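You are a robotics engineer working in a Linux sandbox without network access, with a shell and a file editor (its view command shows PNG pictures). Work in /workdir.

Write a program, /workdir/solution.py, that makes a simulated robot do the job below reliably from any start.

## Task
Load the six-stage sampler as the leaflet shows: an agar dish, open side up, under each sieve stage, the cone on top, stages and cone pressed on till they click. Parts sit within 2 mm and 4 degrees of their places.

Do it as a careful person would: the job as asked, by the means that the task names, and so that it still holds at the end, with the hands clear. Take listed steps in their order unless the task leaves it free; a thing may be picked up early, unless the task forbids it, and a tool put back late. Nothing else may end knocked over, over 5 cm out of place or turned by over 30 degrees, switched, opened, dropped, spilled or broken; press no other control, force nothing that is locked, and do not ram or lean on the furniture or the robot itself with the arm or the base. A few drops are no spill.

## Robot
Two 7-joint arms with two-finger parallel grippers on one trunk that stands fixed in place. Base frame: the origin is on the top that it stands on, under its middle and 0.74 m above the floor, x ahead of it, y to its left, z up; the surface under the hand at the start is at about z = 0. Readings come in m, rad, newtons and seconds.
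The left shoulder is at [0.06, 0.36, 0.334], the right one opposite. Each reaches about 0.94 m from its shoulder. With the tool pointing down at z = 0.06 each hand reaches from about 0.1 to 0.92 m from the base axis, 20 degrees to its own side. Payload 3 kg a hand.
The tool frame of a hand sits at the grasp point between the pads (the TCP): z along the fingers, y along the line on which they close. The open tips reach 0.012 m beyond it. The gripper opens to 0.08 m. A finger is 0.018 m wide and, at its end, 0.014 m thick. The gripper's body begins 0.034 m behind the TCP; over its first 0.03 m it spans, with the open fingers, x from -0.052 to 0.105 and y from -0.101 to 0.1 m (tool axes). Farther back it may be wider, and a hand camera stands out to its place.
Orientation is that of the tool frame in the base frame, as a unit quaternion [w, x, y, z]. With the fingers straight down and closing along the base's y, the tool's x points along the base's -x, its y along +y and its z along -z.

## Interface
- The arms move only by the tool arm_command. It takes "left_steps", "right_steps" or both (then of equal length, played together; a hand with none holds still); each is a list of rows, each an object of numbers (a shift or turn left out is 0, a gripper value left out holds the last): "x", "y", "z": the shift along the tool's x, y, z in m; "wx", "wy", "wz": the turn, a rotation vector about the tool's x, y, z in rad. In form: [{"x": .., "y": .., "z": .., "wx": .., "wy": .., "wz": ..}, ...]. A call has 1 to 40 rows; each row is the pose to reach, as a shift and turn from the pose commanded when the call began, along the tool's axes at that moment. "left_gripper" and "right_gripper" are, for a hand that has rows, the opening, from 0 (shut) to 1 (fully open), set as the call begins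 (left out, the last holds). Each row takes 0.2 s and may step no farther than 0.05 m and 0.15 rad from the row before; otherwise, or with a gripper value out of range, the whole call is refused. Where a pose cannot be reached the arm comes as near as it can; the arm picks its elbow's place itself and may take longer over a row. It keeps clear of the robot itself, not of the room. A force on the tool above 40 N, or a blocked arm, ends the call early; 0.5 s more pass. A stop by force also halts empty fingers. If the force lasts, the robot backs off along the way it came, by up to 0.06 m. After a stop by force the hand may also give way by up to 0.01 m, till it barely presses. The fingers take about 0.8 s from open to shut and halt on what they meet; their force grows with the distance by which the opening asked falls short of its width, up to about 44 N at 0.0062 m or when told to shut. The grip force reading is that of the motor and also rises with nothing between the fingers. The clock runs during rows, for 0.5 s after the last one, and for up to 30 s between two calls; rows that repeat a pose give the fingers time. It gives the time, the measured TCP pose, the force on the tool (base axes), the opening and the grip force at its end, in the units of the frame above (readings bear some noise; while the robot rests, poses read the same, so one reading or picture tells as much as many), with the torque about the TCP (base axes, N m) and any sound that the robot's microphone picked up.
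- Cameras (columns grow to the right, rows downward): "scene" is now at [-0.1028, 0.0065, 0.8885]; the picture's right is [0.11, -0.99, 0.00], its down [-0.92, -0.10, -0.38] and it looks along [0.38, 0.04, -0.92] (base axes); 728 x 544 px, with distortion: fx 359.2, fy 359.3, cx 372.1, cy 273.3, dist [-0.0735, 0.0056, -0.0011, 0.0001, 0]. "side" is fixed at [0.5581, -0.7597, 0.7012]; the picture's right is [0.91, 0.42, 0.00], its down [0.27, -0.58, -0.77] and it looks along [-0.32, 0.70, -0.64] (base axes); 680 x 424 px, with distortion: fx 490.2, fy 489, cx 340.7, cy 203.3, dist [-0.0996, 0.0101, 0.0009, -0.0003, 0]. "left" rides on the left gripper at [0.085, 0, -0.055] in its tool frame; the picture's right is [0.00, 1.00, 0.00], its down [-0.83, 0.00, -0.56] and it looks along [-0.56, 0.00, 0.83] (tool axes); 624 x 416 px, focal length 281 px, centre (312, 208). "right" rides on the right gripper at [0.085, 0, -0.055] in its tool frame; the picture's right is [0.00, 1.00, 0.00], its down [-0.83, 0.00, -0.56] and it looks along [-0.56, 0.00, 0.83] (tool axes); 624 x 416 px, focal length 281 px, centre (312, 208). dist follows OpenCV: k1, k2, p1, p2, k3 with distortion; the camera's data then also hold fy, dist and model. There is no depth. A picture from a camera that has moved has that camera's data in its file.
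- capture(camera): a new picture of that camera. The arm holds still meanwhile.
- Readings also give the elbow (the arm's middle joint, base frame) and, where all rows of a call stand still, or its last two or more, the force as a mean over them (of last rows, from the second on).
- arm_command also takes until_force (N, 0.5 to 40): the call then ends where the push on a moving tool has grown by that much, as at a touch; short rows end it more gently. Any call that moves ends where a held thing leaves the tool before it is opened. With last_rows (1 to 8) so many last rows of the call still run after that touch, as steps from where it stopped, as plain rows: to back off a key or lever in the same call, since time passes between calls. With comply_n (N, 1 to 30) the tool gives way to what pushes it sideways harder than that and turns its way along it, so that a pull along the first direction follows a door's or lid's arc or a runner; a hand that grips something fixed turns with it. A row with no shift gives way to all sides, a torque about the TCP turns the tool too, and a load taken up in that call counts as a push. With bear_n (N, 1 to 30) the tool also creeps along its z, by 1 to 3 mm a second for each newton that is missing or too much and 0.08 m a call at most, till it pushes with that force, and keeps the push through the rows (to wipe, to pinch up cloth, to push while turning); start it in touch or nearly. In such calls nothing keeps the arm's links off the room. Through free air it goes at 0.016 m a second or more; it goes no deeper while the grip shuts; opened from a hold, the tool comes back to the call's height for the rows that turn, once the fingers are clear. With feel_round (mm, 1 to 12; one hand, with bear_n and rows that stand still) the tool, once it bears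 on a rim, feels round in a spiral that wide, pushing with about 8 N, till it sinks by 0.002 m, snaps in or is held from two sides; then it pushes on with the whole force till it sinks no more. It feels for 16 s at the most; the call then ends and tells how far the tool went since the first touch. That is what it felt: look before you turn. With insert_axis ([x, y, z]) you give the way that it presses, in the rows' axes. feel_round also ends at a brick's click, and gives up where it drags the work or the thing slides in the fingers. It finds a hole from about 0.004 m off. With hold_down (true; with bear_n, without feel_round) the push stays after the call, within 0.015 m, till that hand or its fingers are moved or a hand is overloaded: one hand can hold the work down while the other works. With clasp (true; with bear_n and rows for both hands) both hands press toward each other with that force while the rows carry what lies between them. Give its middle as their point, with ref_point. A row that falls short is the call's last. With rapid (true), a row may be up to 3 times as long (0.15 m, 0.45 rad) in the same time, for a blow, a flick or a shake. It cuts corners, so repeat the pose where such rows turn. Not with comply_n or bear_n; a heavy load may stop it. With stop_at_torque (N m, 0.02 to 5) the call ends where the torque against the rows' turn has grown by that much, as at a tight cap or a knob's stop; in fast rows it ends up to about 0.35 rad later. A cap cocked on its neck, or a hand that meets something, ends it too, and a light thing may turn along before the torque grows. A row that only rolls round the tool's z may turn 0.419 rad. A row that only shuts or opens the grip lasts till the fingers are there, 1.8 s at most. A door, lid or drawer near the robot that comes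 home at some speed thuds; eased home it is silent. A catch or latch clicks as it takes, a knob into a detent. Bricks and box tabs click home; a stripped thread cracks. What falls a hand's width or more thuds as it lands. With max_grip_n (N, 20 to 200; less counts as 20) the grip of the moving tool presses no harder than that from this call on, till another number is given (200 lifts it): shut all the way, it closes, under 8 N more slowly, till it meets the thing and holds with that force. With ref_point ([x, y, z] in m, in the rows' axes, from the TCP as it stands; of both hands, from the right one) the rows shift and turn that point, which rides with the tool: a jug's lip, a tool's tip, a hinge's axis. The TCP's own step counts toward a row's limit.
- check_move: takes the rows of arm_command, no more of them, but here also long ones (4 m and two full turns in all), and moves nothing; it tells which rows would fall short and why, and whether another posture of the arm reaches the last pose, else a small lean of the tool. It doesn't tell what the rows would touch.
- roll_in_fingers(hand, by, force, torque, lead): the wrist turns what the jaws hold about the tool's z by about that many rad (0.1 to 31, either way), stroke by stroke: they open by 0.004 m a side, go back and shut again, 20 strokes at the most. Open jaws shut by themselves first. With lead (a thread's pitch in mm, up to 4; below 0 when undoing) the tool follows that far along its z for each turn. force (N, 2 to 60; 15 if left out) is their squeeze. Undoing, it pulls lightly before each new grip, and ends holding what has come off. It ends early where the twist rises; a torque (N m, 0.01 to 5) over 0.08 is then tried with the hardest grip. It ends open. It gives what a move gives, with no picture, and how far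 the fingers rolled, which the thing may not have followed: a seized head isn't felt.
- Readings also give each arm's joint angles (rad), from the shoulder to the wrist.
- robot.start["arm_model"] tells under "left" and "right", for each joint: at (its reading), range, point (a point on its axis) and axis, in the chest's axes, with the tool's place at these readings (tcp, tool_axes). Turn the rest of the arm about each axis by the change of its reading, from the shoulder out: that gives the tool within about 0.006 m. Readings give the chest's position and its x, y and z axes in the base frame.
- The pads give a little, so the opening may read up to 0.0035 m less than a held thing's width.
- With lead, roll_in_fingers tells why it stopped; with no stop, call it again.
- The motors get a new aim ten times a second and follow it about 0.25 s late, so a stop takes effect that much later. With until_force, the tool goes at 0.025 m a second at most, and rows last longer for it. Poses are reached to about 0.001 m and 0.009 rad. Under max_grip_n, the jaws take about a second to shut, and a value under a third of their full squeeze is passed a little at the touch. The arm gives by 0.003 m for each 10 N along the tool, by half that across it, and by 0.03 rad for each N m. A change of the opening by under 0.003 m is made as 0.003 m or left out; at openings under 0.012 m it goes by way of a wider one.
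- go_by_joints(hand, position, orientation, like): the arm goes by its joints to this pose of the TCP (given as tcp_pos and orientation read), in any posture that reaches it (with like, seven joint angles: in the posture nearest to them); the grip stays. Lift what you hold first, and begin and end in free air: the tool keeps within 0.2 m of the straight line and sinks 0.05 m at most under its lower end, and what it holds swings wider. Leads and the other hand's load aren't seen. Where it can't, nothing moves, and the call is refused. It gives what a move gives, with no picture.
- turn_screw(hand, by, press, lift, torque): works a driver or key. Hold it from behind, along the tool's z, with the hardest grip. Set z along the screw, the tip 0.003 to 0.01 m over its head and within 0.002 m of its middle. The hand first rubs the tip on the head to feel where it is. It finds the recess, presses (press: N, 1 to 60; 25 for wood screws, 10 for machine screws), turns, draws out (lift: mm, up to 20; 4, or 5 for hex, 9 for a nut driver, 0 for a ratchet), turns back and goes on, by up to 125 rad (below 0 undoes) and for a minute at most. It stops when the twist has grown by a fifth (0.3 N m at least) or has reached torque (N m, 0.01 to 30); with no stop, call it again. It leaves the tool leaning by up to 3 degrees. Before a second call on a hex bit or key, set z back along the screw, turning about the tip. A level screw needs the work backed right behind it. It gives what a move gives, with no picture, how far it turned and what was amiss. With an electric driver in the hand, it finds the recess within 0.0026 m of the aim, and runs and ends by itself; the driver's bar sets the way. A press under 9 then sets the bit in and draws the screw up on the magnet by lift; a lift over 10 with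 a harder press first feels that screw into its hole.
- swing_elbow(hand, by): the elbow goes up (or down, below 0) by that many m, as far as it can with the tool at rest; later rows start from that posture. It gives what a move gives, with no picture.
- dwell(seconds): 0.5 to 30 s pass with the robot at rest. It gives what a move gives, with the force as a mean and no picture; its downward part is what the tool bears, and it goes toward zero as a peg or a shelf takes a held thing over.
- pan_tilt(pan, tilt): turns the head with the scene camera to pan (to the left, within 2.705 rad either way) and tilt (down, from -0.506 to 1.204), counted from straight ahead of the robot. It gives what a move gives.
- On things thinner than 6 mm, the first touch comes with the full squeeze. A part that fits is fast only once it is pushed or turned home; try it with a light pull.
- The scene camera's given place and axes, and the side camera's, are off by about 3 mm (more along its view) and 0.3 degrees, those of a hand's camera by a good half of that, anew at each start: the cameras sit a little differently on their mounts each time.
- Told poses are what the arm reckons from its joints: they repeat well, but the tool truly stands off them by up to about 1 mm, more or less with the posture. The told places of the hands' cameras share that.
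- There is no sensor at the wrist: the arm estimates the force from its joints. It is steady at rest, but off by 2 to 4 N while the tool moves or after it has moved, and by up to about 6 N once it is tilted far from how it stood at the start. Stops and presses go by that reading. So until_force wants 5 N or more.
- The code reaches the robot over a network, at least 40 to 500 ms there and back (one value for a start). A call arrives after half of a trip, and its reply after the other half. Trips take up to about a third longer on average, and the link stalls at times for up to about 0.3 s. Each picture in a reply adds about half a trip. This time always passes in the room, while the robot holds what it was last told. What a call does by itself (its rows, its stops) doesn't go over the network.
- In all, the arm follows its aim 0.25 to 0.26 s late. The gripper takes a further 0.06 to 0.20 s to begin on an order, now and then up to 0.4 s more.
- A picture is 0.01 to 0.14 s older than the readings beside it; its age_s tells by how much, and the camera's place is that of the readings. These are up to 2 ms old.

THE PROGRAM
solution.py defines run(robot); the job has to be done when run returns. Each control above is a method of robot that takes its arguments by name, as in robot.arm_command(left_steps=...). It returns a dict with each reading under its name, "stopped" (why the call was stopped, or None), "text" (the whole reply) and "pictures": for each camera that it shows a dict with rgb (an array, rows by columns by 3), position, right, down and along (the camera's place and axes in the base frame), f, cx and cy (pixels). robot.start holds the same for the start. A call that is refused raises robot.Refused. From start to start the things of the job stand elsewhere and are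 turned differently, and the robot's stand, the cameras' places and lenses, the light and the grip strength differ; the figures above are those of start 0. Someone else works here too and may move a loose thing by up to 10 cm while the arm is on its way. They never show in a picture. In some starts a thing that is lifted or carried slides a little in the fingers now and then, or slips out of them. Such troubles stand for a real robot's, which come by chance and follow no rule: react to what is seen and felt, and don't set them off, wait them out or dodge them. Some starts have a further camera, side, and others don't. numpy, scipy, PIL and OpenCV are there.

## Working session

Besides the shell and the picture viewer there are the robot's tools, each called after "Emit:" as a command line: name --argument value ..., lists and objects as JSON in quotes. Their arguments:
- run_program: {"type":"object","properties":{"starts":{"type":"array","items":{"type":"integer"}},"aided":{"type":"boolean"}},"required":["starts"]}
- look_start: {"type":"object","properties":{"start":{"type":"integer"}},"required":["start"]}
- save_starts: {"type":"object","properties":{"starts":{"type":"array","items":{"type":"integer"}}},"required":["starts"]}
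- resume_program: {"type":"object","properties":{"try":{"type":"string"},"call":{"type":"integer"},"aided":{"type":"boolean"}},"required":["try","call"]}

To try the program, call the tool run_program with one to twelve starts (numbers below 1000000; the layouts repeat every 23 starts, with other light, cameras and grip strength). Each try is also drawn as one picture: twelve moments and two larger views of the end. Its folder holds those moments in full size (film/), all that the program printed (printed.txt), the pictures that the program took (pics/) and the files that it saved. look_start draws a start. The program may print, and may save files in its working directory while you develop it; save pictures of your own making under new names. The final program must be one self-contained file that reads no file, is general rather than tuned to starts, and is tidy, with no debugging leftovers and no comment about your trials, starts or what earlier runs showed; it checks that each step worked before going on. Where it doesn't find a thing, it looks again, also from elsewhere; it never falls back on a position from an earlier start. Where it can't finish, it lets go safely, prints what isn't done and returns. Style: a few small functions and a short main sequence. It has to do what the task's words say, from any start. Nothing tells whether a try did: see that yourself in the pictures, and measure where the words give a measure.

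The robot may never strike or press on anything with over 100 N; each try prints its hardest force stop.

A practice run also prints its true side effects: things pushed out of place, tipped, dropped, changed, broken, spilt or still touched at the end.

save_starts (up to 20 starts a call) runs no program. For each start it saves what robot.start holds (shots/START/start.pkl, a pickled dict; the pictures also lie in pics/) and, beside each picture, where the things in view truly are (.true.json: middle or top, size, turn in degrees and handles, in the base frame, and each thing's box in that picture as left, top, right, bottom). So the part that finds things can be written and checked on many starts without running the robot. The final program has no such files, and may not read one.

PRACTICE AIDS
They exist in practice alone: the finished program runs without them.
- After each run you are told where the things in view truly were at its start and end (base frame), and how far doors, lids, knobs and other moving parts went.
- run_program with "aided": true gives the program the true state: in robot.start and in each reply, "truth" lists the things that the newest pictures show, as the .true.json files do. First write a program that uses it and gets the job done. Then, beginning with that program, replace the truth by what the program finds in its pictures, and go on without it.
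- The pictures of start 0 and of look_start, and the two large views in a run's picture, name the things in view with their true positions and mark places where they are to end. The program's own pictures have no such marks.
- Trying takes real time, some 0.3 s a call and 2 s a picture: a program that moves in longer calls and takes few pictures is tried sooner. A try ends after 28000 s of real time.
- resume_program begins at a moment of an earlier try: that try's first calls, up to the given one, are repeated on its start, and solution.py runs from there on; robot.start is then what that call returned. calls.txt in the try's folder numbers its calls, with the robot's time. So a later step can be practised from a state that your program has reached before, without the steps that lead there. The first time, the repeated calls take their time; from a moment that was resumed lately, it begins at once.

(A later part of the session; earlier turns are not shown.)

View /workdir/runs/039_start3/film.png

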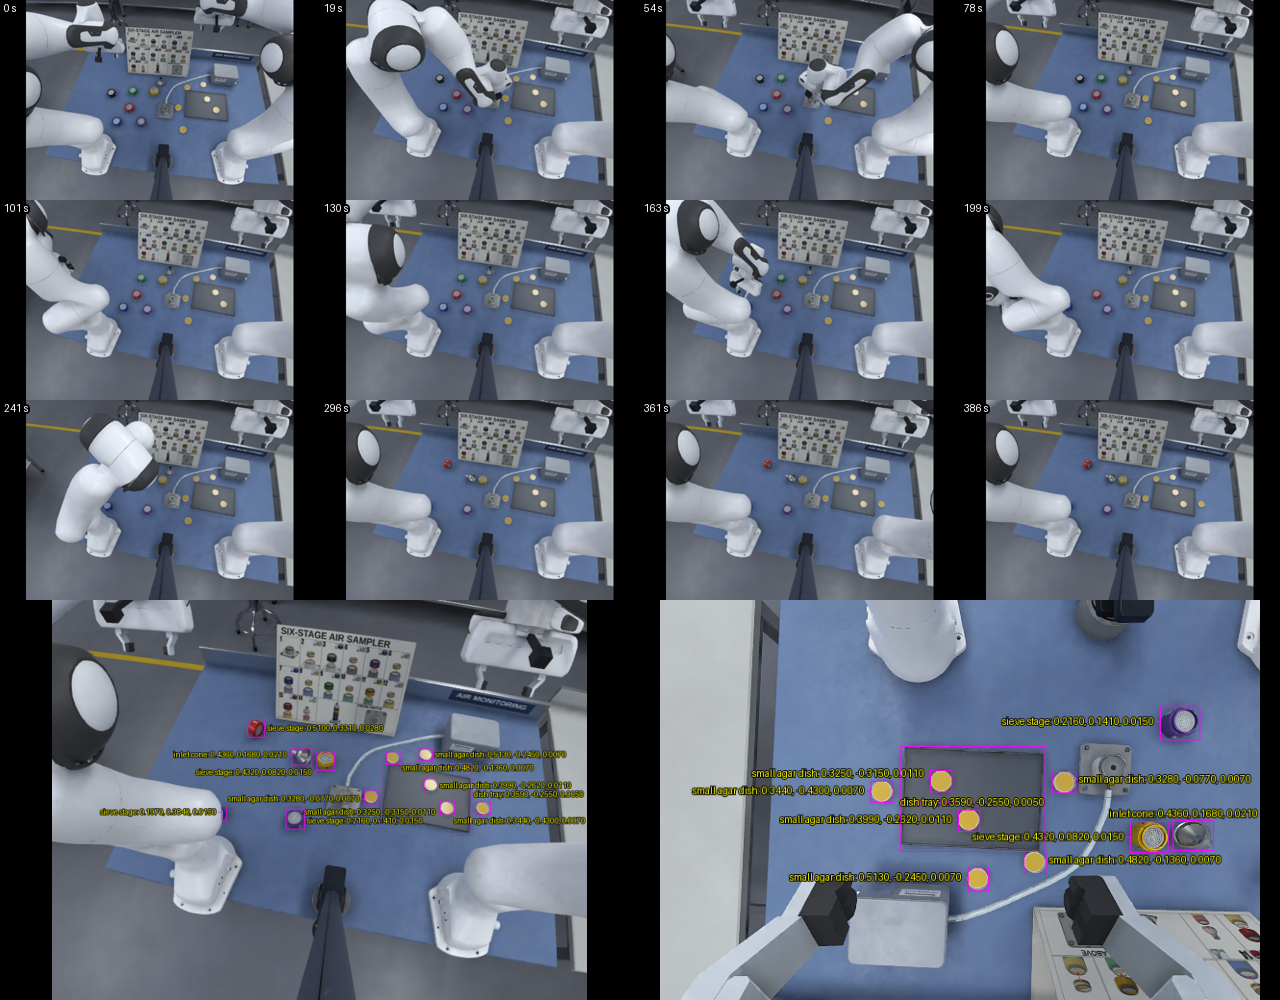

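```bash
cd /workdir && sed -n 1,450p sol.py
```

```text
"""Load the six-stage air sampler: an agar dish and a sieve stage in turn, then the inlet cone.

A pose of a hand is [x, y, z, yaw, lean]. At lean 0 the fingers point straight down; with more, the wrist
tips toward the yaw's direction and the camera rises. The fingers always close along a level line.
A part's place is its foot, the middle of its underside.
"""
from collections import namedtuple
from contextlib import suppress
from copy import copy
from itertools import groupby, islice, product

import cv2
import numpy as np
from scipy.spatial import KDTree
from scipy.spatial.transform import Rotation

UP = np.array([0.0, 0.0, 1.0])
STAGES = ("black", "purple", "blue", "green", "yellow", "red")  # numbers 6 to 1 of the leaflet
ORDER = [name for colour in STAGES for name in ("dish", colour)] + ["cone"]
BASE_SEAT, PITCH, TRAY_FLOOR = 0.034, 0.024, 0.004
HOVER = 0.06
PRESS = 37  # N

# grip: width between the fingers. Heights over the foot: tip, the fingers' lowest; waist, where they grip; face, where they press.
# profile: the outside as (radius, height). edges: circles as (radius, height, the side on which a camera sees them).
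Shape = namedtuple("Shape", "radius height grip tip waist face profile edges")
NEAR, FAR, ALL = 1, -1, 0
DISH = Shape(0.02, 0.014, 0.04, 0.0068, 0.007, None, [(0.019, 0), (0.02, 0.014)],
             [(0.0191, 0, NEAR), (0.0177, 0.007, FAR), (0.018, 0.014, NEAR), (0.0199, 0.014, FAR)])
STAGE = Shape(0.0275, 0.03, 0.055, 0.005, 0.012, PITCH, [(0.0275, 0), (0.0275, 0.024), (0.023, 0.024), (0.023, 0.03)],
              [(0.0266, 0, NEAR), (0.0272, 0.0235, FAR), (0.0205, 0.024, FAR), (0.0206, 0.03, NEAR), (0.023, 0.03, FAR)])
CONE = Shape(0.0275, 0.052, 0.025, 0.034, 0.043, 0.052, [(0.0275, 0), (0.0275, 0.012), (0.0125, 0.032), (0.0125, 0.052)],
             [(0.0101, 0.052, ALL), (0.0125, 0.052, ALL), (0.0125, 0.032, NEAR), (0.0275, 0.012, NEAR), (0.027, 0, NEAR)])
SHAPES = {"dish": DISH, "cone": CONE, **dict.fromkeys(STAGES, STAGE)}
BASE_HOLE = [(0.0048, 0, ALL)]

# How a part looks from above: rings as (colour, height, inner radius, outer radius).
RINGS = {"dish": [("agar", 0.008, 0, 0.016), ("ground", 0.008, 0.024, 0.028)],
         "cone": [("dark", 0.05, 0, 0.006), ("light", 0.05, 0.013, 0.018), ("grey", 0.016, 0.012, 0.024), ("ground", 0.016, 0.036, 0.044)],
         **{colour: [("pale", 0.026, 0, 0.015), (colour, 0.026, 0.022, 0.027)] for colour in STAGES}}

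CELL = 0.002
GRID = np.mgrid[-0.1:0.86:CELL, -0.66:0.8:CELL, 0:1][..., 0].transpose(1, 2, 0)

SIDE = {"left": 1, "right": -1}
SHOULDER = {hand: np.array([0.06, 0.36 * side, 0.334]) for hand, side in SIDE.items()}
LOOKOUTS = {"left": np.array([[0.39, 0.46, 0.44, 0, 0.6], [0.55, 0.34, 0.42, 0, 0.6], [0.25, 0.6, 0.42, 1.2, 0.5]]),
            "right": np.array([[0.4, -0.28, 0.44, 0, 0.6], [0.58, -0.12, 0.42, 0, 0.6], [0.3, -0.06, 0.42, 1.2, 0.6]])}
MARGINS = (0.005, 0.002, -0.002, -0.006)  # kept at a part; below 0, the backs of the fingers may brush its neighbours
LEEWAY = 0.004  # kept on a planned way, which may turn out tighter by twice that
LEANS = (-0.3, -0.15, 0, 0.15, 0.3, 0.45, 0.6, 0.72, 0.82, 0.92)
RIGHTING_LEAN = -0.55

Part = namedtuple("Part", "name foot tilt facing", defaults=(0, 0))  # a fallen part is tilted toward the way it faces
Hold = namedtuple("Hold", "lean ahead height")  # the hand's lean, and its place as seen from the held part's foot
Plan = namedtuple("Plan", "arm part take target yaw")


class Setback(Exception):
    """A step did not work out."""


class Lost(Setback):
    """A part got away from the fingers."""


def unit(v):
    return v / (np.linalg.norm(v, axis=-1, keepdims=True) + 1e-12)


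def heading(angle):
    return np.stack([np.cos(angle), np.sin(angle), 0 * angle], -1)


def stand(shape, tilt):
    """How high the waist of a tilted part is over its lowest point."""
    return max(radius * abs(np.sin(tilt)) + (shape.waist - height) * np.cos(tilt) for radius, height in shape.profile)


CIRCLE = heading(np.linspace(0, 2 * np.pi, 60, endpoint=False))


# ---------------------------------------------------------------- pictures

def colour_masks(rgb):
    """Sort the pixels by colour, with the blue bench top as the white balance."""
    r, g, b = rgb.reshape(-1, 3).T
    bench = (b > 1.3 * r) & (b < 2.3 * r) & (g > 1.05 * r) & (g > 40)
    gain = np.array([0.44, 0.52, 0.68]) / np.median(rgb.reshape(-1, 3)[bench], 0) if bench.any() else 1 / 255
    h, s, v = cv2.split(cv2.cvtColor(cv2.GaussianBlur(np.float32(rgb * gain), (0, 0), 0.6), cv2.COLOR_RGB2HSV))

    def hue(middle, width, saturation):
        return (abs((h - middle + 180) % 360 - 180) < width) & (s > saturation)

    masks = dict(bench=hue(220, 18, 0.22) & (s < 0.55) & (v > 0.25), grey=s < 0.25, pale=(s < 0.3) & (v > 0.45),
                 dark=np.clip((0.42 - v) / 0.16, 0, 1), light=v > 0.33, black=(v < 0.38) & (s * v < 0.13), purple=hue(268, 25, 0.3),
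                 blue=hue(222, 18, 0.5), green=hue(140, 35, 0.3), yellow=hue(48, 22, 0.3), red=hue(356, 18, 0.35))
    masks["agar"] = np.maximum(hue(50, 25, 0.14), 0.8 * (masks["grey"] & (v > 0.85)))  # white where it mirrors a lamp
    masks["ground"] = np.maximum(masks["bench"], 0.85 * (masks["grey"] & (v > 0.22) & (v < 0.65)))
    return {name: np.float32(mask) for name, mask in masks.items()}


class View:
    """A picture and its camera, the latter moved by shift."""

    def __init__(self, picture, shift=0.0):
        self.picture = picture
        self.eye = np.array(picture["position"]) + shift
        self.axes = np.array([picture["right"], picture["down"], picture["along"]])
        rgb = np.float32(picture["rgb"]) + 1
        self.tones = np.sqrt(cv2.GaussianBlur(rgb, (0, 0), 0.8))
        self.masks = colour_masks(rgb)
        self.planes = {}

    def project(self, points):
        lens, local = self.picture, (points - self.eye) @ self.axes.T
        x, y = np.moveaxis(local[..., :2] / np.maximum(local[..., 2:], 0.01), -1, 0)
        if "dist" in lens:
            k1, k2, p1, p2, k3 = lens["dist"]
            r = np.minimum(x * x + y * y, 3)
            gain = 1 + r * (k1 + r * (k2 + r * k3)) + 2 * p1 * y + 2 * p2 * x
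            x, y = x * gain + p2 * r, y * gain + p1 * r
        return np.float32(np.stack([lens["cx"] + lens["f"] * x, lens["cy"] + lens.get("fy", lens["f"]) * y], -1))

    def plan(self, colour, height):
        """Where on the level plane at that height the picture has that colour."""
        if height not in self.planes:
            self.planes[height] = self.project(GRID + height * UP)
        return cv2.remap(self.masks[colour], self.planes[height], None, cv2.INTER_LINEAR)

    def share(self, colour, height, inner, outer):
        """For each place on the bench, how much of a ring round it has that colour."""
        radius = np.hypot(*np.mgrid[-25:26, -25:26]) * CELL
        ring = np.float32((radius >= inner) & (radius <= outer))
        return cv2.filter2D(self.plan(colour, height), -1, ring / ring.sum(), borderType=cv2.BORDER_CONSTANT)

    def spots(self, name, level=0.0):
        """Places that look like that part standing upright at that height, each with its score."""
        shares = [self.share(colour, level + height, *radii) for colour, height, *radii in RINGS[name]
                  if colour != "ground" or level < BASE_SEAT]
        score = cv2.GaussianBlur(np.prod(shares, 0), (0, 0), 1.0)
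        peaks = (score == cv2.dilate(score, np.ones((15, 15)))) & (score > (0.36 if name == "cone" else 0.52))
        return zip(score[peaks], GRID[peaks])

    def contrast(self, pixels, across):
        sides = [cv2.remap(self.tones, pixels + step, None, cv2.INTER_LINEAR, borderMode=cv2.BORDER_REPLICATE)
                 for step in (across, -across)]
        return np.sqrt(np.linalg.norm(sides[0] - sides[1], axis=-1)).mean(-1)


def outline(view, edges, foot):
    """Points on the edges in sight, from the foot, and the way across each edge in the picture."""
    facing = CIRCLE @ (view.eye - foot)
    points = np.vstack([radius * CIRCLE[side * (facing - radius) >= 0] + height * UP for radius, height, side in edges])
    along = view.project(foot + points + 0.02 * np.cross(UP, points)) - view.project(foot + points)
    return points, np.float32(unit(along[:, ::-1] * [1, -1]))


def fit(view, edges, foot, freedom):
    """Move the edges onto those in the picture; each row of freedom is a largest [shift, turn] to try.

    Gives the foot's place, the turn and the contrast there.
    """
    points, across = outline(view, edges, foot)

    def score(tries):
        moves = tries @ freedom
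        turned = points @ Rotation.from_rotvec(-moves[:, 3:]).as_matrix()
        return view.contrast(view.project(foot + moves[:, None, :3] + turned), across)

    random = np.random.default_rng(0)
    tries = random.uniform(-1, 1, (3000, len(freedom))) * random.random((3000, 1)) ** 0.5
    for spread in 0.05 * 0.75 ** np.arange(12):
        best = tries[np.argsort(-score(tries))[:20]]
        a, b, c = best[random.integers(20, size=(3, 200))]
        tries = np.vstack([best, a + (b - c) * random.choice([0, 0.5], (200, 1)) + random.normal(0, spread, a.shape)])
    move = best[0] @ freedom
    return foot + move[:3], move[3:], score(best[:1])[0]


def centre(view, edges, foot, within):
    """The exact place of an upright thing whose height is known."""
    return fit(view, edges, foot, within * np.eye(6)[:2])[0]


# ---------------------------------------------------------------- the bench

def block(x0, x1, y0, y1, top):
    """Points that fill a box standing on the bench."""
    sides = [np.linspace(a, b, int((b - a) / 0.009) + 2) for a, b in ((x0, x1), (y0, y1))]
    return np.stack(np.meshgrid(*sides, np.arange(top, 0, -0.02)), -1).reshape(-1, 3)


def column(foot, radius, height):
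    return np.vstack([foot + radius * CIRCLE[::2] + z * UP for z in np.arange(height, 0, -0.015)])


def sampler_model():
    """Base plate and hose, round the sampler's axis."""
    hose = np.array([[0.03, 0, 0.027], [0.06, 0, 0.027], [0.1, -0.009, 0.022], [0.14, -0.022, 0.017], [0.175, -0.04, 0.014],
                     [0.2, -0.063, 0.014], [0.24, -0.132, 0.014], [0.275, -0.211, 0.02], [0.293, -0.29, 0.038]])
    line = np.linspace(hose[:-1], hose[1:], 10, endpoint=False).reshape(-1, 3)
    return [block(-0.05, 0.05, -0.05, 0.05, 0.012), *(block(x - 0.005, x + 0.005, y - 0.005, y + 0.005, top) for x, y, top in line)]


SAMPLER = sampler_model()
PUMP = [block(0.236, 0.356, -0.458, -0.292, 0.086)]
TRAY = [block(-0.095, 0.095, -0.135, 0.135, TRAY_FLOOR), *(block(x, x, -0.135, 0.135, 0.009) for x in (-0.095, 0.095)),
        *(block(-0.095, 0.095, y, y, 0.009) for y in (-0.135, 0.135))]
LEAFLET = [block(0, 0.193, -0.21, 0.21, 0.008) @ np.array([[1, 0, 1.38], [0, 1, 0], [0, 0, 1]])]
BODY = [block(-0.11, 0.076, -0.028, 0.028, 0.012) + 0.1 * UP, column(0 * UP, 0.047, 0.09),
        column(0.1 * UP, 0.022, 0.7) @ np.array([[1, 0, 0], [0, 1, 0], [-0.17, 0, 1]]) + [0.015, 0, 0],
        *(column(shoulder * [1, 1, 0], *size) for shoulder in SHOULDER.values() for size in ((0.085, 0.13), (0.072, 0.2)))]


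def cells(points):
    """Points on the bench as OpenCV's pixels of a plan."""
    return np.int32(np.round((points - GRID[0, 0]) / CELL))[:, [1, 0]]


def footprint(pieces, shape=GRID.shape[:2]):
    plan = np.zeros(shape, np.float32)
    for piece in pieces:
        cv2.fillConvexPoly(plan, cv2.convexHull(cells(piece)), 1)
    return plan


def match(bare, model, taken=(), attached=()):
    """Lay a model where its outline fits the bare bench best, away from taken pieces; gives its origin and pieces."""
    free = cv2.erode(1 - footprint(taken), np.ones((75, 75)))
    reach, band = int(np.linalg.norm(np.vstack(model), axis=1).max() / CELL) + 5, np.ones((7, 7))
    results = []
    for angle in np.radians(np.arange(-35, 36)):
        turn = Rotation.from_rotvec(angle * UP)
        stamp = footprint([turn.apply(piece) + GRID[reach, reach] for piece in model], (2 * reach + 1,) * 2)
        rim = cv2.dilate(stamp, band) + 0.8 * cv2.erode(stamp, band) - 2 * stamp
        score = free * cv2.filter2D(bare, -1, rim, borderType=cv2.BORDER_CONSTANT)
        results.append((score.max(), GRID.reshape(-1, 3)[score.argmax()], turn))
    _, origin, turn = max(results, key=lambda result: result[0])
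    return origin, [origin + turn.apply(piece) for piece in (*attached, *model)]


class Bench:
    """What stands where, as the views show it when so many parts are loaded."""

    def __init__(self, views, loaded=0, sampler=None, misses=()):
        plans = [view.plan("bench", 0.006) for view in views]
        self.bare = np.max(plans, 0)
        bare = np.float32(np.average(plans, 0, [view.eye[2] ** -2 for view in views]))
        self.sampler = sampler or match(bare, SAMPLER, attached=PUMP)
        self.axis, self.loaded, self.margin = self.sampler[0], loaded, MARGINS[0]
        leaflet = match(bare, LEAFLET)[1]
        tray = match(bare, TRAY, taken=[*leaflet, *BODY])[1]
        self.fixtures = np.vstack([*BODY, *self.sampler[1], *tray, *leaflet])
        self.tray = footprint(tray)
        top = cv2.morphologyEx(np.maximum(self.bare, self.tray), cv2.MORPH_CLOSE, np.ones((45, 45)))
        self.top = cv2.erode(top * (1 - footprint([*leaflet, *self.sampler[1][:2]])), np.ones((7, 7))) > 0.5
        self.parts = self.find_parts(views, ORDER[loaded:], misses)

    @property
    def seat_height(self):
        return BASE_SEAT + PITCH * (self.loaded // 2)

    @property
    def tower(self):
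        return column(self.axis, STAGE.radius, self.seat_height + DISH.height)

    def plausible(self, view, foot):
        """On the bench, clear of the mast, not seen through in any view, and not in line with the tower."""
        j, i = cells(foot[None])[0]
        sight = foot + np.linspace(0, self.tower[0, 2] / view.eye[2], 20)[:, None] * (view.eye - foot)
        return (self.top[i, j] and self.bare[i - 6:i + 7, j - 6:j + 7].mean() < 0.95 and np.linalg.norm(foot) > 0.07
                and foot[0] < self.axis[0] + 0.42 and np.linalg.norm((sight - self.axis)[:, :2], axis=1).min() > 0.03)

    def find_parts(self, views, wanted, misses):
        """The best sightings of the wanted parts; those where a close look has found nothing count for less."""
        seen = [(score - 0.2 * np.linalg.norm(foot - view.eye) - 0.3 * sum(np.linalg.norm(foot - miss) < 0.02 for miss in misses),
                 name, foot, view)
                for name in sorted(set(wanted)) for view in views for score, foot in view.spots(name) if self.plausible(view, foot)]
        parts = []
        for _, name, foot, view in sorted(seen, key=lambda sighting: -sighting[0]):
            if name in wanted and all(np.linalg.norm(foot - part.foot) > 0.036 for part in parts):
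                j, i = cells(foot[None])[0]
                parts.append(Part(name, centre(view, SHAPES[name].edges, foot + TRAY_FLOOR * self.tray[i, j] * UP, 0.004)))
                wanted.remove(name)
        return parts

    def at_turn_of(self, part):
        """The bench with nothing loose but that part, and the tower a little higher than when the part is due."""
        later = copy(self)
        later.parts, later.loaded = [part], len(ORDER) + 1 - ORDER[::-1].index(part.name)
        return later

    def free_places(self, near, away_from):
        """Roomy places on the bare bench in easy reach, the nearest first."""
        free = cv2.erode(np.uint8(self.top & (self.bare > 0.5) & (GRID[..., 0] > 0.1)), np.ones((41, 41))) > 0
        places = GRID[::20, ::20][free[::20, ::20]]
        reach = np.minimum(distance("left", places), distance("right", places))
        room = np.minimum(self.obstacles().query(places + 0.02 * UP)[0], np.linalg.norm(places - away_from, axis=1) / 2)
        cost = np.linalg.norm(places - near, axis=1) + 8 * np.maximum(0.09 - room, 0) + 4 * np.maximum(abs(reach - 0.41) - 0.1, 0)
        return places[np.argsort(cost)]

    def obstacles(self, without=(), tower=True):
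        parts = [column(part.foot, SHAPES[part.name].radius, SHAPES[part.name].height)
                 for part in self.parts if not any(part is other for other in without)]
        return KDTree(np.vstack([self.fixtures, *parts, *([self.tower] if tower else [])]))


# ---------------------------------------------------------------- planning

def tool_axes(poses):
    return Rotation.from_euler("ZY", poses[..., 3:] + [0, np.pi]).as_matrix()


def lifted(pose, by):
    return pose + np.multiply.outer(by, [0, 0, 1, 0, 0])


def bearing(hand, point):
    return np.arctan2(point[1] - SHOULDER[hand][1], point[0] - SHOULDER[hand][0])


def distance(hand, points):
    return np.linalg.norm(points[..., :2] - SHOULDER[hand][:2], axis=-1)


def holding(foot, yaw, hold):
    """The pose in which a held part stands at foot."""
    return np.r_[foot + hold.ahead * heading(yaw) + hold.height * UP, yaw, hold.lean]


def fresh_hold(shape, lean, tilt=0):
    """As low as the finger tips may go and the leaning hand stays off the bench; a fallen part at its waist."""
    s, c = np.sin(lean), np.cos(lean)
    tips = 0.012 * c + 0.009 * abs(s)
    return Hold(lean, 0.003 * s, max(stand(shape, tilt) if tilt else shape.tip + tips, 0.004 + tips, 0.005 + 0.053 * s - 0.044 * c))


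def righted(shape, hold, tilt):
    """The hold once the hand has leaned back to tip a fallen part toward upright."""
    if not tilt:
        return hold
    turn, up = hold.lean - RIGHTING_LEAN, hold.height - stand(shape, tilt)
    s, c = np.sin(turn), np.cos(turn)
    return Hold(RIGHTING_LEAN, c * hold.ahead - s * up, s * hold.ahead + c * up + stand(shape, tilt - turn))


def posture(hand, poses):
    """The arm with its elbow straight up: the wrist's place and the axes of the elbow, the forearm and the wrist."""
    z = tool_axes(poses)[..., 2]
    flange = poses[:, :3] - 0.207 * z - SHOULDER[hand]
    forearm = flange * [1, 1, 0]
    for _ in range(6):
        hinge = unit(np.cross(forearm, z))
        span = flange - 0.088 * np.cross(z, hinge)
        length, elbow = np.linalg.norm(span, axis=1, keepdims=True), unit(np.cross(UP, span))
        dip = np.arccos(np.minimum((0.393 ** 2 + length ** 2 - 0.327 ** 2) / (2 * 0.393 * length), 1)) + 0.212
        forearm = unit(span * np.cos(dip) + np.cross(elbow, span) * np.sin(dip))
    return SHOULDER[hand] + span, elbow, forearm, hinge


def joint_angles(hand, pose):
    wrist, elbow, forearm, hinge = np.vstack(posture(hand, pose[None]))
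    upper = Rotation.from_rotvec(-0.255 * elbow).apply(wrist - SHOULDER[hand] - 0.384 * forearm + 0.0825 * np.cross(elbow, forearm))
    axes = unit(np.array([[0, 1, 0], UP, elbow, upper, elbow, forearm, hinge, *tool_axes(pose).T[[2, 1]]]))
    angles = np.arctan2(np.sum(np.cross(axes[:-2], axes[2:]) * axes[1:-1], 1), np.sum(axes[:-2] * axes[2:], 1))
    angles[::2] *= -SIDE[hand]
    angles[6] -= 2 * np.pi * (angles[6] > 2.3)
    return angles


def arm_balls(hand, poses):
    """Balls round the arm, and the least reach that its joints have to spare."""
    (wrist, elbow, forearm, hinge), z = posture(hand, poses), tool_axes(poses)[..., 2]
    length, bend = np.linalg.norm(wrist - SHOULDER[hand], axis=1), np.sum(np.cross(forearm, z) * hinge, 1)
    spare = np.min([0.4 * (length - 0.195), 0.71 - length, 0.1 * (bend - 0.1), 0.1 * (np.sum(hinge * elbow, 1) - 0.15)])
    flange, bulge = poses[:, :3] - 0.207 * z, wrist - SIDE[hand] * 0.075 * hinge
    balls = [(flange + k * z, radius) for k, radius in ((-0.04, 0.054), (0, 0.054), (0.04, 0.046), (0.08, 0.046))]
    balls += [(bulge - k * forearm, 0.062) for k in (0, 0.06, 0.12)]
    return balls + [(wrist - k * forearm, 0.068) for k in (0, 0.2, 0.26, 0.32)], spare


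def hand_boxes(hand, opening):
    """Body, bracket, camera, wrist handle and fingers as [lowest corner, highest corner] in the tool's frame."""
    y = opening / 2
    finger = np.array([[[-0.009, y, 0.003], [0.009, y + 0.016, 0.012]], [[-0.01, y, -0.01], [0.01, y + 0.021, 0.003]],
                       [[-0.011, y, -0.034], [0.011, y + 0.028, -0.01]]])
    body = [[[-0.027, -0.103, -0.1], [0.027, 0.103, -0.032]], [[-0.054, -0.021, -0.09], [0, 0.021, -0.044]],
            [[0, -0.017, -0.085], [0.106, 0.017, -0.042]], [[-0.03, 0, -0.152], [0.03, 0.09 * SIDE[hand], -0.1]]]
    return np.sort(np.vstack([body, finger, finger * [1, -1, 1]]), 1)


def clearance(hand, poses, opening, obstacles, load=0.0):
    """The least gap that arm, hand and a load hanging so deep keep; below 0 also if a pose is out of reach."""
    balls, spare = arm_balls(hand, poses)
    balls += [(poses[:, :3] + (0.018 - load) * UP, 0.042)] if load else []
    gap = min(0.022, spare, *(obstacles.query(middle, distance_upper_bound=0.1)[0].min() - radius for middle, radius in balls))
    low, high = hand_boxes(hand, opening).transpose(1, 0, 2)
    for pose, tool in zip(poses, tool_axes(poses)):
        if gap > -LEEWAY:
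            near = obstacles.data[obstacles.query_ball_point(pose[:3] - 0.065 * tool[:, 2], 0.14)]
            beyond = abs(((near - pose[:3]) @ tool)[:, None] - (low + high) / 2) - (high - low) / 2
            gap = (np.linalg.norm(beyond.clip(0), axis=-1) + beyond.max(-1).clip(None, 0)).min(initial=gap)
    return gap


def jaws(shape, margin):
    """How far the fingers open to take such a part."""
    return shape.grip + (0.01 if margin >= 0 else 0.005)


def stations(hand, foot, hold, opening, obstacles, margin=MARGINS[0]):
    """The poses in which the hand can come straight down to a part at foot, cheapest first, as (cost, pose)."""
    found = []
    for twist in SIDE[hand] * np.arange(-2.85, 1.9, 0.15 if margin > 0 else 0.075):
        pose = holding(foot, bearing(hand, foot) + twist, hold)
        gap = clearance(hand, lifted(pose, [0, HOVER / 2]), opening + 2 * min(margin, 0), obstacles) - max(margin, 0)
        if gap > 0 and clearance(hand, lifted(pose, [HOVER]), opening, obstacles) > LEEWAY:
            found.append((0.2 * abs(twist) + 0.013 / min(gap + 0.001, 0.013) - 1, pose))
    return sorted(found, key=lambda station: station[0])


def polar(hand, pose):
    """A pose as seen from the shoulder: bearing, distance, height, yaw beyond the bearing, lean."""
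    return np.r_[bearing(hand, pose), distance(hand, pose), pose[2], pose[3] - bearing(hand, pose), pose[4]]


def sweep(hand, *corners):
    """Steps through polar poses, so swinging round the shoulder."""
    steps = []
    for a, b in zip(corners, corners[1:]):
        way, turn = np.linalg.norm((b - a)[:3] * [max(a[1], b[1]), 1, 1]), np.hypot((b - a)[[0, 3]].sum(), (b - a)[4])
        steps.extend(np.linspace(a, b, int(np.ceil(max(way / 0.035, turn / 0.12))) + 1)[1:])
    swing, reach, height, twist, lean = np.transpose(steps or corners[-1:])
    return np.c_[SHOULDER[hand][:2] + reach[:, None] * heading(swing)[:, :2], height, swing + twist, lean]


def routes(hand, start, goal, opening, obstacles, load=0.0, least=LEEWAY):
    """Ways from start to goal: first those that pass well clear, short and low ones foremost, then the tight ones."""
    a, b = polar(hand, start), polar(hand, goal)
    random = np.random.default_rng(0)
    detours = [[np.r_[end[:2], max(end[2], level), end[3:]] for end in (a, b)] for level in (0, 0.12, 0.18, 0.25, 0.32, 0.42)]
    for width in np.linspace(0, 1, 120):
        first, last = [a, b] + width * random.uniform(-1, 1, (2, 1)) * [1, 0, 0, 0, 0]
        progress = np.sort(random.uniform(-0.3, 1.3, (2, 5)).clip(0, 1), 0)
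        aside = width * random.uniform([0, -0.03, 0, -0.4, -0.2], [0, 0.1, 0.12, 0.4, 0.2], (2, 5))
        detours.append([first, *(first + progress * (last - first) + aside), last])
    ways = sorted((sweep(hand, a, *detour, b) for detour in detours), key=lambda way: np.sum(1 + 25 * bool(load) * way[:, 2]))
    at_ends, tight = clearance(hand, np.array([start, goal]), opening, obstacles, load), []
    for way in ways:
```

```bash
cd /workdir && sed -n 450,900p sol.py
```

```text
    for way in ways:
        gap = clearance(hand, np.vstack([way, (way + [start, *way[:-1]]) / 2]), opening, obstacles, load)
        if gap > 0.9 * (at_ends if at_ends > 0 else 0.02):
            yield way
        elif gap > least:
            tight.append((gap, way))
    yield from (way for _, way in sorted(tight, key=lambda entry: -entry[0]))


# ---------------------------------------------------------------- the arms

class Rig:
    """The robot, and what it has found out."""

    def __init__(self, robot):
        self.robot = robot
        self.arms = [Arm(self, hand) for hand in SIDE]
        self.sampler = None  # its axis and its pieces
        self.clicks = 0  # joints heard to snap shut, less those heard to pop open
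        self.misses = []  # places where a close look did not find the part

    def call(self, control, **arguments):
        try:
            reply = getattr(self.robot, control)(**arguments)
        except self.robot.Refused as why:
            raise Setback(f"a move was refused ({why})") from why
        heard = str(reply.get("heard"))
        self.clicks += heard.count("snap") - heard.count("pop")
        return reply

    def look(self, camera, shift=0.0):
        return View(self.call("capture", camera=camera)["pictures"][camera], shift)

    def survey(self, lookouts=1, loaded=0):
        """The bench as seen from the head and from so many high places of each hand; the hands end at the first of these."""
        views = []
        for arm in self.arms:
            for lookout in LOOKOUTS[arm.hand][lookouts - 1::-1]:
                if np.linalg.norm(arm.pose - lookout) > 0.05:
                    arm.move(lookout, **{f"{arm.hand}_gripper": 1.0})
                views.append(arm.look())
            arm.raise_elbow()
        return Bench([*views, self.look("scene")], loaded, self.sampler, self.misses)


class Arm:
    """One arm with its gripper and camera."""

    def __init__(self, rig, hand):
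        self.rig, self.hand, self.reply = rig, hand, rig.robot.start
        self.mount = np.zeros(3)  # how far the camera sits from its told place, in the tool's frame
        self.axis = None  # where this arm finds the sampler's axis
        self.letdowns = []  # poses in which taking a part failed

    def reads(self, name):
        return np.array(self.reply[f"{self.hand}_{name}"])

    @property
    def tool(self):
        return Rotation.from_quat(np.roll(self.reads("orientation"), -1)).as_matrix()

    @property
    def pose(self):
        place, tool = self.reads("tcp_pos"), self.tool
        twist = np.arctan2(-tool[0, 1], tool[1, 1]) - bearing(self.hand, place)
        return np.r_[place, bearing(self.hand, place) + (twist + np.pi) % (2 * np.pi) - np.pi, np.arctan2(tool[2, 0], -tool[2, 2])]

    def rows(self, poses):
        shifts = (poses[:, :3] - self.reads("tcp_pos")) @ self.tool
        return np.c_[shifts, Rotation.from_matrix(self.tool.T @ tool_axes(poses)).as_rotvec()]

    def steps(self, rows):
        return {f"{self.hand}_steps": [dict(zip(("x", "y", "z", "wx", "wy", "wz"), map(float, row))) for row in rows]}

    def command(self, rows, **options):
        self.reply = self.rig.call("arm_command", **self.steps(rows), **options)

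    def shift(self, by, rows=1, **options):
        self.command(np.linspace(0, by @ self.tool, rows + 1)[1:], **options)

    def can_follow(self, poses):
        some = poses[np.unique(np.linspace(0, len(poses) - 1, 38).round().astype(int).tolist() + [poses[:, 2].argmin()])]
        return "fall short" not in self.rig.call("check_move", **self.steps(self.rows(some)))["text"]

    def follow(self, poses, **options):
        for leg in np.array_split(poses, len(poses) // 36 + 1):
            self.command(self.rows(leg), **options)
            if self.reply["stopped"] or np.linalg.norm((self.pose - leg[-1])[:3]) > 0.012:
                raise Setback(f"the {self.hand} arm did not arrive ({self.reply['stopped'] or 'out of reach'})")

    def move(self, pose, **options):
        self.follow(sweep(self.hand, polar(self.hand, self.pose), polar(self.hand, pose)), **options)

    def lower(self, pose):
        """Go down to the pose or to the first touch; gives the height that is left."""
        count = int(np.clip((self.pose[2] - pose[2]) / 0.002, 5, 40))
        self.command(self.rows(np.linspace(self.pose, pose, count + 1)[1:]), until_force=7)
        return self.pose[2] - pose[2]

    def settle(self, pose):
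        """Move there unless something is in the way, and work off what the arm misses it by."""
        for _ in range(5):
            if np.linalg.norm((self.pose - pose) * [1, 1, 0.4, 0, 0.03]) > 0.0005:
                self.move(pose, until_force=9)

    def travel(self, goal, obstacles, load=0.0):
        """Go by a clear way; where it is tight, slowly and ready to stop at a touch."""
        room = self.reads("opening"), obstacles, load
        way = next(filter(self.can_follow, islice(routes(self.hand, self.pose, goal, *room, -LEEWAY), 30)), None)
        if way is None:
            raise Setback(f"the {self.hand} arm has no clear way")
        gaps = [clearance(self.hand, np.linspace(a, b, 4), *room) for a, b in zip([self.pose, *way], way)]
        for tight, stretch in groupby(range(len(way)), lambda k: gaps[k] < 0.01):
            self.follow(way[list(stretch)], **{"until_force": 12} if tight else {})

    def failed_near(self, pose):
        return sum(np.exp(-np.linalg.norm((pose - other) * [30, 30, 0, 3, 3])) for other in self.letdowns)

    def holds(self, shape):
        return abs(self.reads("opening") - shape.grip) < 0.006

    def raise_elbow(self):
        """The elbow drifts aside as the arm swings, and there the arm is jerky. In small steps, the hand stays put."""
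        place = dict(hand=self.hand, position=self.reads("tcp_pos").tolist(), orientation=self.reads("orientation").tolist())
        now, upright = self.reads("joint angles"), joint_angles(self.hand, self.pose)
        with suppress(Setback):
            for angles in np.linspace(now, upright, round(abs(upright - now).max() / 0.45) + 1)[1:]:
                self.reply = self.rig.call("go_by_joints", **place, like=angles.tolist())

    def grip(self, opening, **options):
        self.shift(0 * UP, **{f"{self.hand}_gripper": min(1.0, opening / 0.08)}, **options)

    def look(self):
        return self.rig.look(self.hand, self.tool @ self.mount)


# ---------------------------------------------------------------- the job

def withdraw(arm, obstacles):
    """Back to the lookout, if need be by way of straight up."""
    try:
        arm.travel(LOOKOUTS[arm.hand][0], obstacles)
    except Setback:
        arm.shift(0.1 * UP, 5, until_force=12)
        arm.travel(LOOKOUTS[arm.hand][0], obstacles)


def calibrate(arm, bench):
    """Sight the base's hole from several sides: the lines of sight meet only if the camera's place is right."""
    hole, obstacles, poses = bench.axis + BASE_SEAT * UP, bench.obstacles(), []
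    for lean, height in ((0, 0.05), (0.3, 0.1), (0.6, 0.05)):
        around = sorted((pose for cost, pose in stations(arm.hand, hole, Hold(lean, 0, height), 0.08, obstacles) if cost < 0.32),
                        key=lambda pose: pose[3], reverse=lean == 0.3)
        poses += around[:1] + around[-1:]
    left, right = [0.05 * np.eye(5)[:3]], [np.zeros(3)]
    for pose in poses:
        with suppress(Setback):
            arm.travel(pose, obstacles)
            view = arm.look()
            hole = centre(view, BASE_HOLE, hole, 0.012)
            across = np.eye(3) - np.outer(unit(hole - view.eye), unit(hole - view.eye))
            left.append(across @ np.c_[-arm.tool, np.eye(3)[:, :2]])
            right.append(across @ (view.eye - BASE_SEAT * UP))
    withdraw(arm, obstacles)
    solution = np.linalg.lstsq(np.vstack(left), np.hstack(right), rcond=None)[0]
    if len(left) < 3 or abs(np.vstack(left) @ solution - np.hstack(right)).max() > 0.0015:
        raise Setback("the views of the sampler's base disagree")
    arm.mount, arm.axis = solution[:3], np.r_[solution[3:], 0]


def find_sampler(rig):
    """Find the sampler and let each arm measure it from close by."""
    rig.call("pan_tilt", pan=0.15, tilt=1.15)
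    for arm in rig.arms:
        arm.move(np.r_[arm.pose[0] - 0.03, arm.pose[1], 0.45, arm.pose[3:]])
        arm.move(LOOKOUTS[arm.hand][0])
    for lookouts in (1, 2, 3):
        bench = rig.survey(lookouts)
        with suppress(Setback):
            for arm in rig.arms:
                if arm.axis is None:
                    calibrate(arm, bench)
            axis = np.mean([arm.axis for arm in rig.arms], 0)
            return axis, [piece + axis - bench.axis for piece in bench.sampler[1]]
    raise Setback("the sampler's base was not found")


def plan_move(arms, bench, part, target=None, without=()):
    """How an arm can bring the part to a place on the bench or, with no target, onto the sampler; None if neither can."""
    shape, options = SHAPES[part.name], []
    opening, load = jaws(shape, bench.margin), fresh_hold(shape, 0.6).height
    obstacles, towerless = bench.obstacles([part, *without]), bench.obstacles([part, *without], tower=False)
    for arm in arms:
        place = arm.axis + bench.seat_height * UP if target is None else target
        stretch = 3 * max(0, distance(arm.hand, part.foot) - 0.5)
        for hold in (fresh_hold(shape, lean) for lean in LEANS):
            takes = stations(arm.hand, part.foot, hold, opening, obstacles if part.foot[2] < BASE_SEAT else towerless, bench.margin)
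            puts = stations(arm.hand, place, hold, opening, towerless if target is None else obstacles, bench.margin) if takes else []
            options += [(cost + put_cost + max(hold.lean, -6 * hold.lean) + stretch + 12 * arm.failed_near(take), arm, take, put, place)
                        for cost, take in takes for put_cost, put in puts[:8:3]]
    failed = []
    for _, arm, take, put, place in sorted(options, key=lambda option: option[0]):
        traits = np.array([SIDE[arm.hand], take[3], 3 * take[4], put[3] / 2])
        if any(np.linalg.norm(traits - other) < 0.28 for other in failed):
            continue
        there = next(routes(arm.hand, arm.pose, lifted(take, HOVER), opening, obstacles), None)
        if there is not None and arm.can_follow(np.vstack([there, take])):
            for onward in islice(routes(arm.hand, there[-1], lifted(put, HOVER), opening, obstacles, load), 2):
                if arm.can_follow(np.vstack([there, onward, put])):
                    return Plan(arm, part, take, place, put[3])
        failed.append(traits)
    return None


def plan_room(arms, bench, part):
    """A move that frees the part: a neighbour out of the way, or else the part itself to a roomier place."""
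    near = sorted(bench.parts, key=lambda other: np.linalg.norm(other.foot - part.foot))
    count = next((k for k in range(1, 7) if plan_move(arms, bench, part, without=near[1:k])), 1)
    plans = (plan_move(arms, bench, other, place) for other in reversed(near[:count])
             for place in bench.free_places(other.foot, part.foot)[:9:3])
    return next(filter(None, plans), None)


def plan_anyhow(arms, bench, parts):
    """A move that loads or frees one of the parts, with as much room to spare as can be had."""
    for bench.margin, planner, part in product(MARGINS, (plan_move, plan_room), parts):
        plan = planner(arms, bench, part)
        if plan:
            return plan
    raise Setback("it is out of reach" if parts else "it is nowhere to be seen standing upright")


def in_sight(view, part):
    return any(np.linalg.norm((foot - part.foot)[:2]) < 0.014 for _, foot in view.spots(part.name, part.foot[2]))


def pick(arm, bench, part, pose):
    """Look at the part from close by and close the fingers on it."""
    shape = SHAPES[part.name]
    arm.letdowns.append(pose)
    arm.grip(jaws(shape, bench.margin))
    arm.travel(lifted(pose, HOVER), bench.obstacles([part]))
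    view = arm.look()
    if not in_sight(view, part):
        arm.rig.misses.append(part.foot)
        raise Setback("it is not where it was looked for")
    pose = holding(centre(view, shape.edges, part.foot, 0.014), pose[3], fresh_hold(shape, pose[4]))
    arm.settle(lifted(pose, 0.03))
    if arm.lower(pose) > 0.003:
        raise Setback("the hand met something on its way down")
    arm.settle(pose)
    arm.grip(0, max_grip_n=20)
    if not arm.holds(shape):
        raise Setback("the fingers did not close on it")
    arm.letdowns.pop()


def seen_hold(arm, shape, hold):
    """How the part sits in the fingers now: as before, unless it clearly has slid."""
    if not arm.holds(shape):
        raise Setback("it left the fingers")
    view, pose = arm.look(), arm.pose
    ahead, side = heading(pose[3]), heading(pose[3] + np.pi / 2)
    foot = pose[:3] - hold.ahead * ahead - hold.height * UP
    freedom = np.array([[*ahead, 0, 0, 0], [*UP, 0, 0, 0], [*np.cross(side, foot - pose[:3]), *side]])
    unmoved = fit(view, shape.edges, foot, freedom * [[0.0012], [0.0015], [0.02]])[2]
    foot, turn, contrast = fit(view, shape.edges, foot, freedom * [[0.01], [0.012], [0.3]])
    if contrast < (1.06 + 0.5 * abs(turn @ side)) * unmoved:
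        return hold
    hand = Rotation.from_rotvec(-turn).apply(pose[:3] - foot)
    return Hold(pose[4] - turn @ side, hand @ ahead, hand[2])


def seat(arm, shape, place, yaw, hold):
    """Lower the held part into its seat; where it catches on the rim, look again and try a little to and fro."""
    for offset in (0, 0, 0.0015, -0.0015, 0.003, -0.003):
        hold = seen_hold(arm, shape, hold)
        pose = holding(place + offset * heading(yaw), yaw, hold)
        with suppress(Setback):
            arm.settle(lifted(pose, 0.009))
            if arm.lower(lifted(pose, 0.0005)) < 0.0036 and arm.holds(shape):
                return
        arm.move(lifted(pose, 0.04))
    raise Setback("it keeps catching on the rim")


def press(arm, pose, joints):
    """Push on the sampler with the finger tips till so many joints have clicked; gives how far over the pose they ended.

    A side force of a few newtons pops the lower joints open. So the hand gives way to it, and it goes in and out
    along the slant at which the yielding arm pushes straight down.
    """
    arm.settle(lifted(pose, 0.009))
    arm.move(lifted(pose, 0.003))
    idle, way = arm.reads("wrist_force"), -0.002 * (UP + 0.3 * heading(bearing(arm.hand, pose)))
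    for _ in range(10):
        force, height = arm.reads("wrist_force") - idle, arm.pose[2] - pose[2]
        if arm.rig.clicks >= joints or arm.reply["stopped"] or height < -0.005:
            break
        step = 0.00025 * force * [1, 1, 0]
        step += unit(way + step) * np.clip((PRESS - idle[2] - force[2]) / 3000, 0, 0.0025)
        arm.shift(step, 2)
        way += step
    shove = [0.006] * bool(arm.rig.clicks < joints and abs(height) < 0.003)
    arm.command(np.outer([*shove, -0.03], unit(way) @ arm.tool))
    arm.move(lifted(pose, 0.02))
    return height


def fasten(arm, shape, place, yaw, lean):
    """Press till the part has clicked, and any joint below that has popped open has clicked again."""
    s, c = np.sin(lean), np.cos(lean)
    tips = Hold(lean, 0.012 * s - 0.009 * c * np.clip(8 * lean, -1, 1), shape.face + 0.012 * c + 0.009 * abs(s))
    joints = 1 + round((place[2] - BASE_SEAT) / PITCH)
    arm.grip(0)
    for _ in range(6):
        if not -0.005 < press(arm, holding(place, yaw, tips), joints) < 0.002:
            raise Setback("it is not in its seat")
        if arm.rig.clicks >= joints:
            return


def let_go(arm, shape):
    opening = arm.reads("opening")
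    arm.grip(np.clip(shape.grip + 0.011, opening, opening + 0.012))
    arm.move(lifted(arm.pose, HOVER))


def set_down(arm, shape, place, yaw, hold, obstacles):
    """Stand the held part at that place on the bench, or else right below."""
    try:
        arm.travel(lifted(holding(place, yaw, hold), HOVER), obstacles, hold.height)
        pose = holding(place, yaw, seen_hold(arm, shape, hold))
        arm.move(lifted(pose, 0.02))
        arm.lower(pose)
    except Setback:
        if arm.holds(shape):
            arm.lower(lifted(arm.pose, hold.height - arm.pose[2]))
        raise


def put_on(arm, shape, place, yaw, hold, obstacles):
    """Put the held part on the sampler."""
    arm.travel(lifted(holding(place, yaw, hold), HOVER), obstacles, hold.height)
    arm.raise_elbow()
    seat(arm, shape, place, yaw, hold)
    if shape.face:
        let_go(arm, shape)
        fasten(arm, shape, place, yaw, hold.lean)


def carry_out(plan, bench):
    """Make the move; whatever comes of it, the hand ends empty at its lookout."""
    arm, part, take, target, yaw = plan
    shape, obstacles = SHAPES[part.name], bench.obstacles([part])
    hold = fresh_hold(shape, take[4])
    try:
        pick(arm, bench, part, take)
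        with suppress(Setback):
            arm.move(lifted(arm.pose, HOVER))
        if target[2] < BASE_SEAT:
            return set_down(arm, shape, target, yaw, hold, obstacles)
        try:
            put_on(arm, shape, target, yaw, hold, obstacles)
        except Setback as why:
            arm.shift(0 * UP, 2)
            if not arm.holds(shape):
                raise Lost(why) from why
            set_down(arm, shape, part.foot, take[3], hold, obstacles)
            raise
    finally:
        with suppress(Setback):
            let_go(arm, shape)
        withdraw(arm, obstacles)


def free_cramped_parts(rig):
    """Move parts that the growing tower would cut off to roomier places."""
    for _ in range(8):
        bench = rig.survey()
        cramped = (part for part in bench.parts if not plan_move(rig.arms, bench.at_turn_of(part), part))
        plan = next(filter(None, (plan_room(rig.arms, bench, part) for part in cramped)), None)
        if not plan:
            return
        with suppress(Setback):
            carry_out(plan, bench)


def next_move(rig, loaded, on_tower):
    """Look and plan; where that gives no easy move, look from more places and try harder. Gives the plan and the bench."""
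    for lookouts in (1, 3):
        bench = rig.survey(lookouts, loaded)
        parts = [Part(ORDER[loaded], bench.axis + (bench.seat_height + 0.002) * UP)] * on_tower
        parts += sorted((part for part in bench.parts if part.name == ORDER[loaded]),
                        key=lambda part: np.linalg.norm(part.foot - bench.axis))
        for plan in filter(None, (plan_move(rig.arms, bench, part) for part in parts)):
            return plan, bench
    return plan_anyhow(rig.arms, bench, parts), bench


def load_next(rig, loaded):
    """Bring the next part of the leaflet onto the sampler. A part that got away is first looked for on the tower."""
    on_tower = False
    for _ in range(14):
        plan, bench = next_move(rig, loaded, on_tower)
        try:
            carry_out(plan, bench)
            if plan.target[2] >= BASE_SEAT:
                return
        except Setback as why:
            print(f"Another try with the {plan.part.name} part: {why}.")
            on_tower = isinstance(why, Lost)
    raise Setback("it failed too often")


def run(robot):
    rig, loaded = Rig(robot), 0
    try:
        rig.sampler = find_sampler(rig)
        free_cramped_parts(rig)
        for loaded in range(len(ORDER)):
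            load_next(rig, loaded)
        print(f"The sampler is loaded; {rig.clicks} of its {len(STAGES) + 1} joints have clicked.")
    except Setback as why:
        print(f"Not loaded: {', '.join(ORDER[loaded:])}; {why}.")
```

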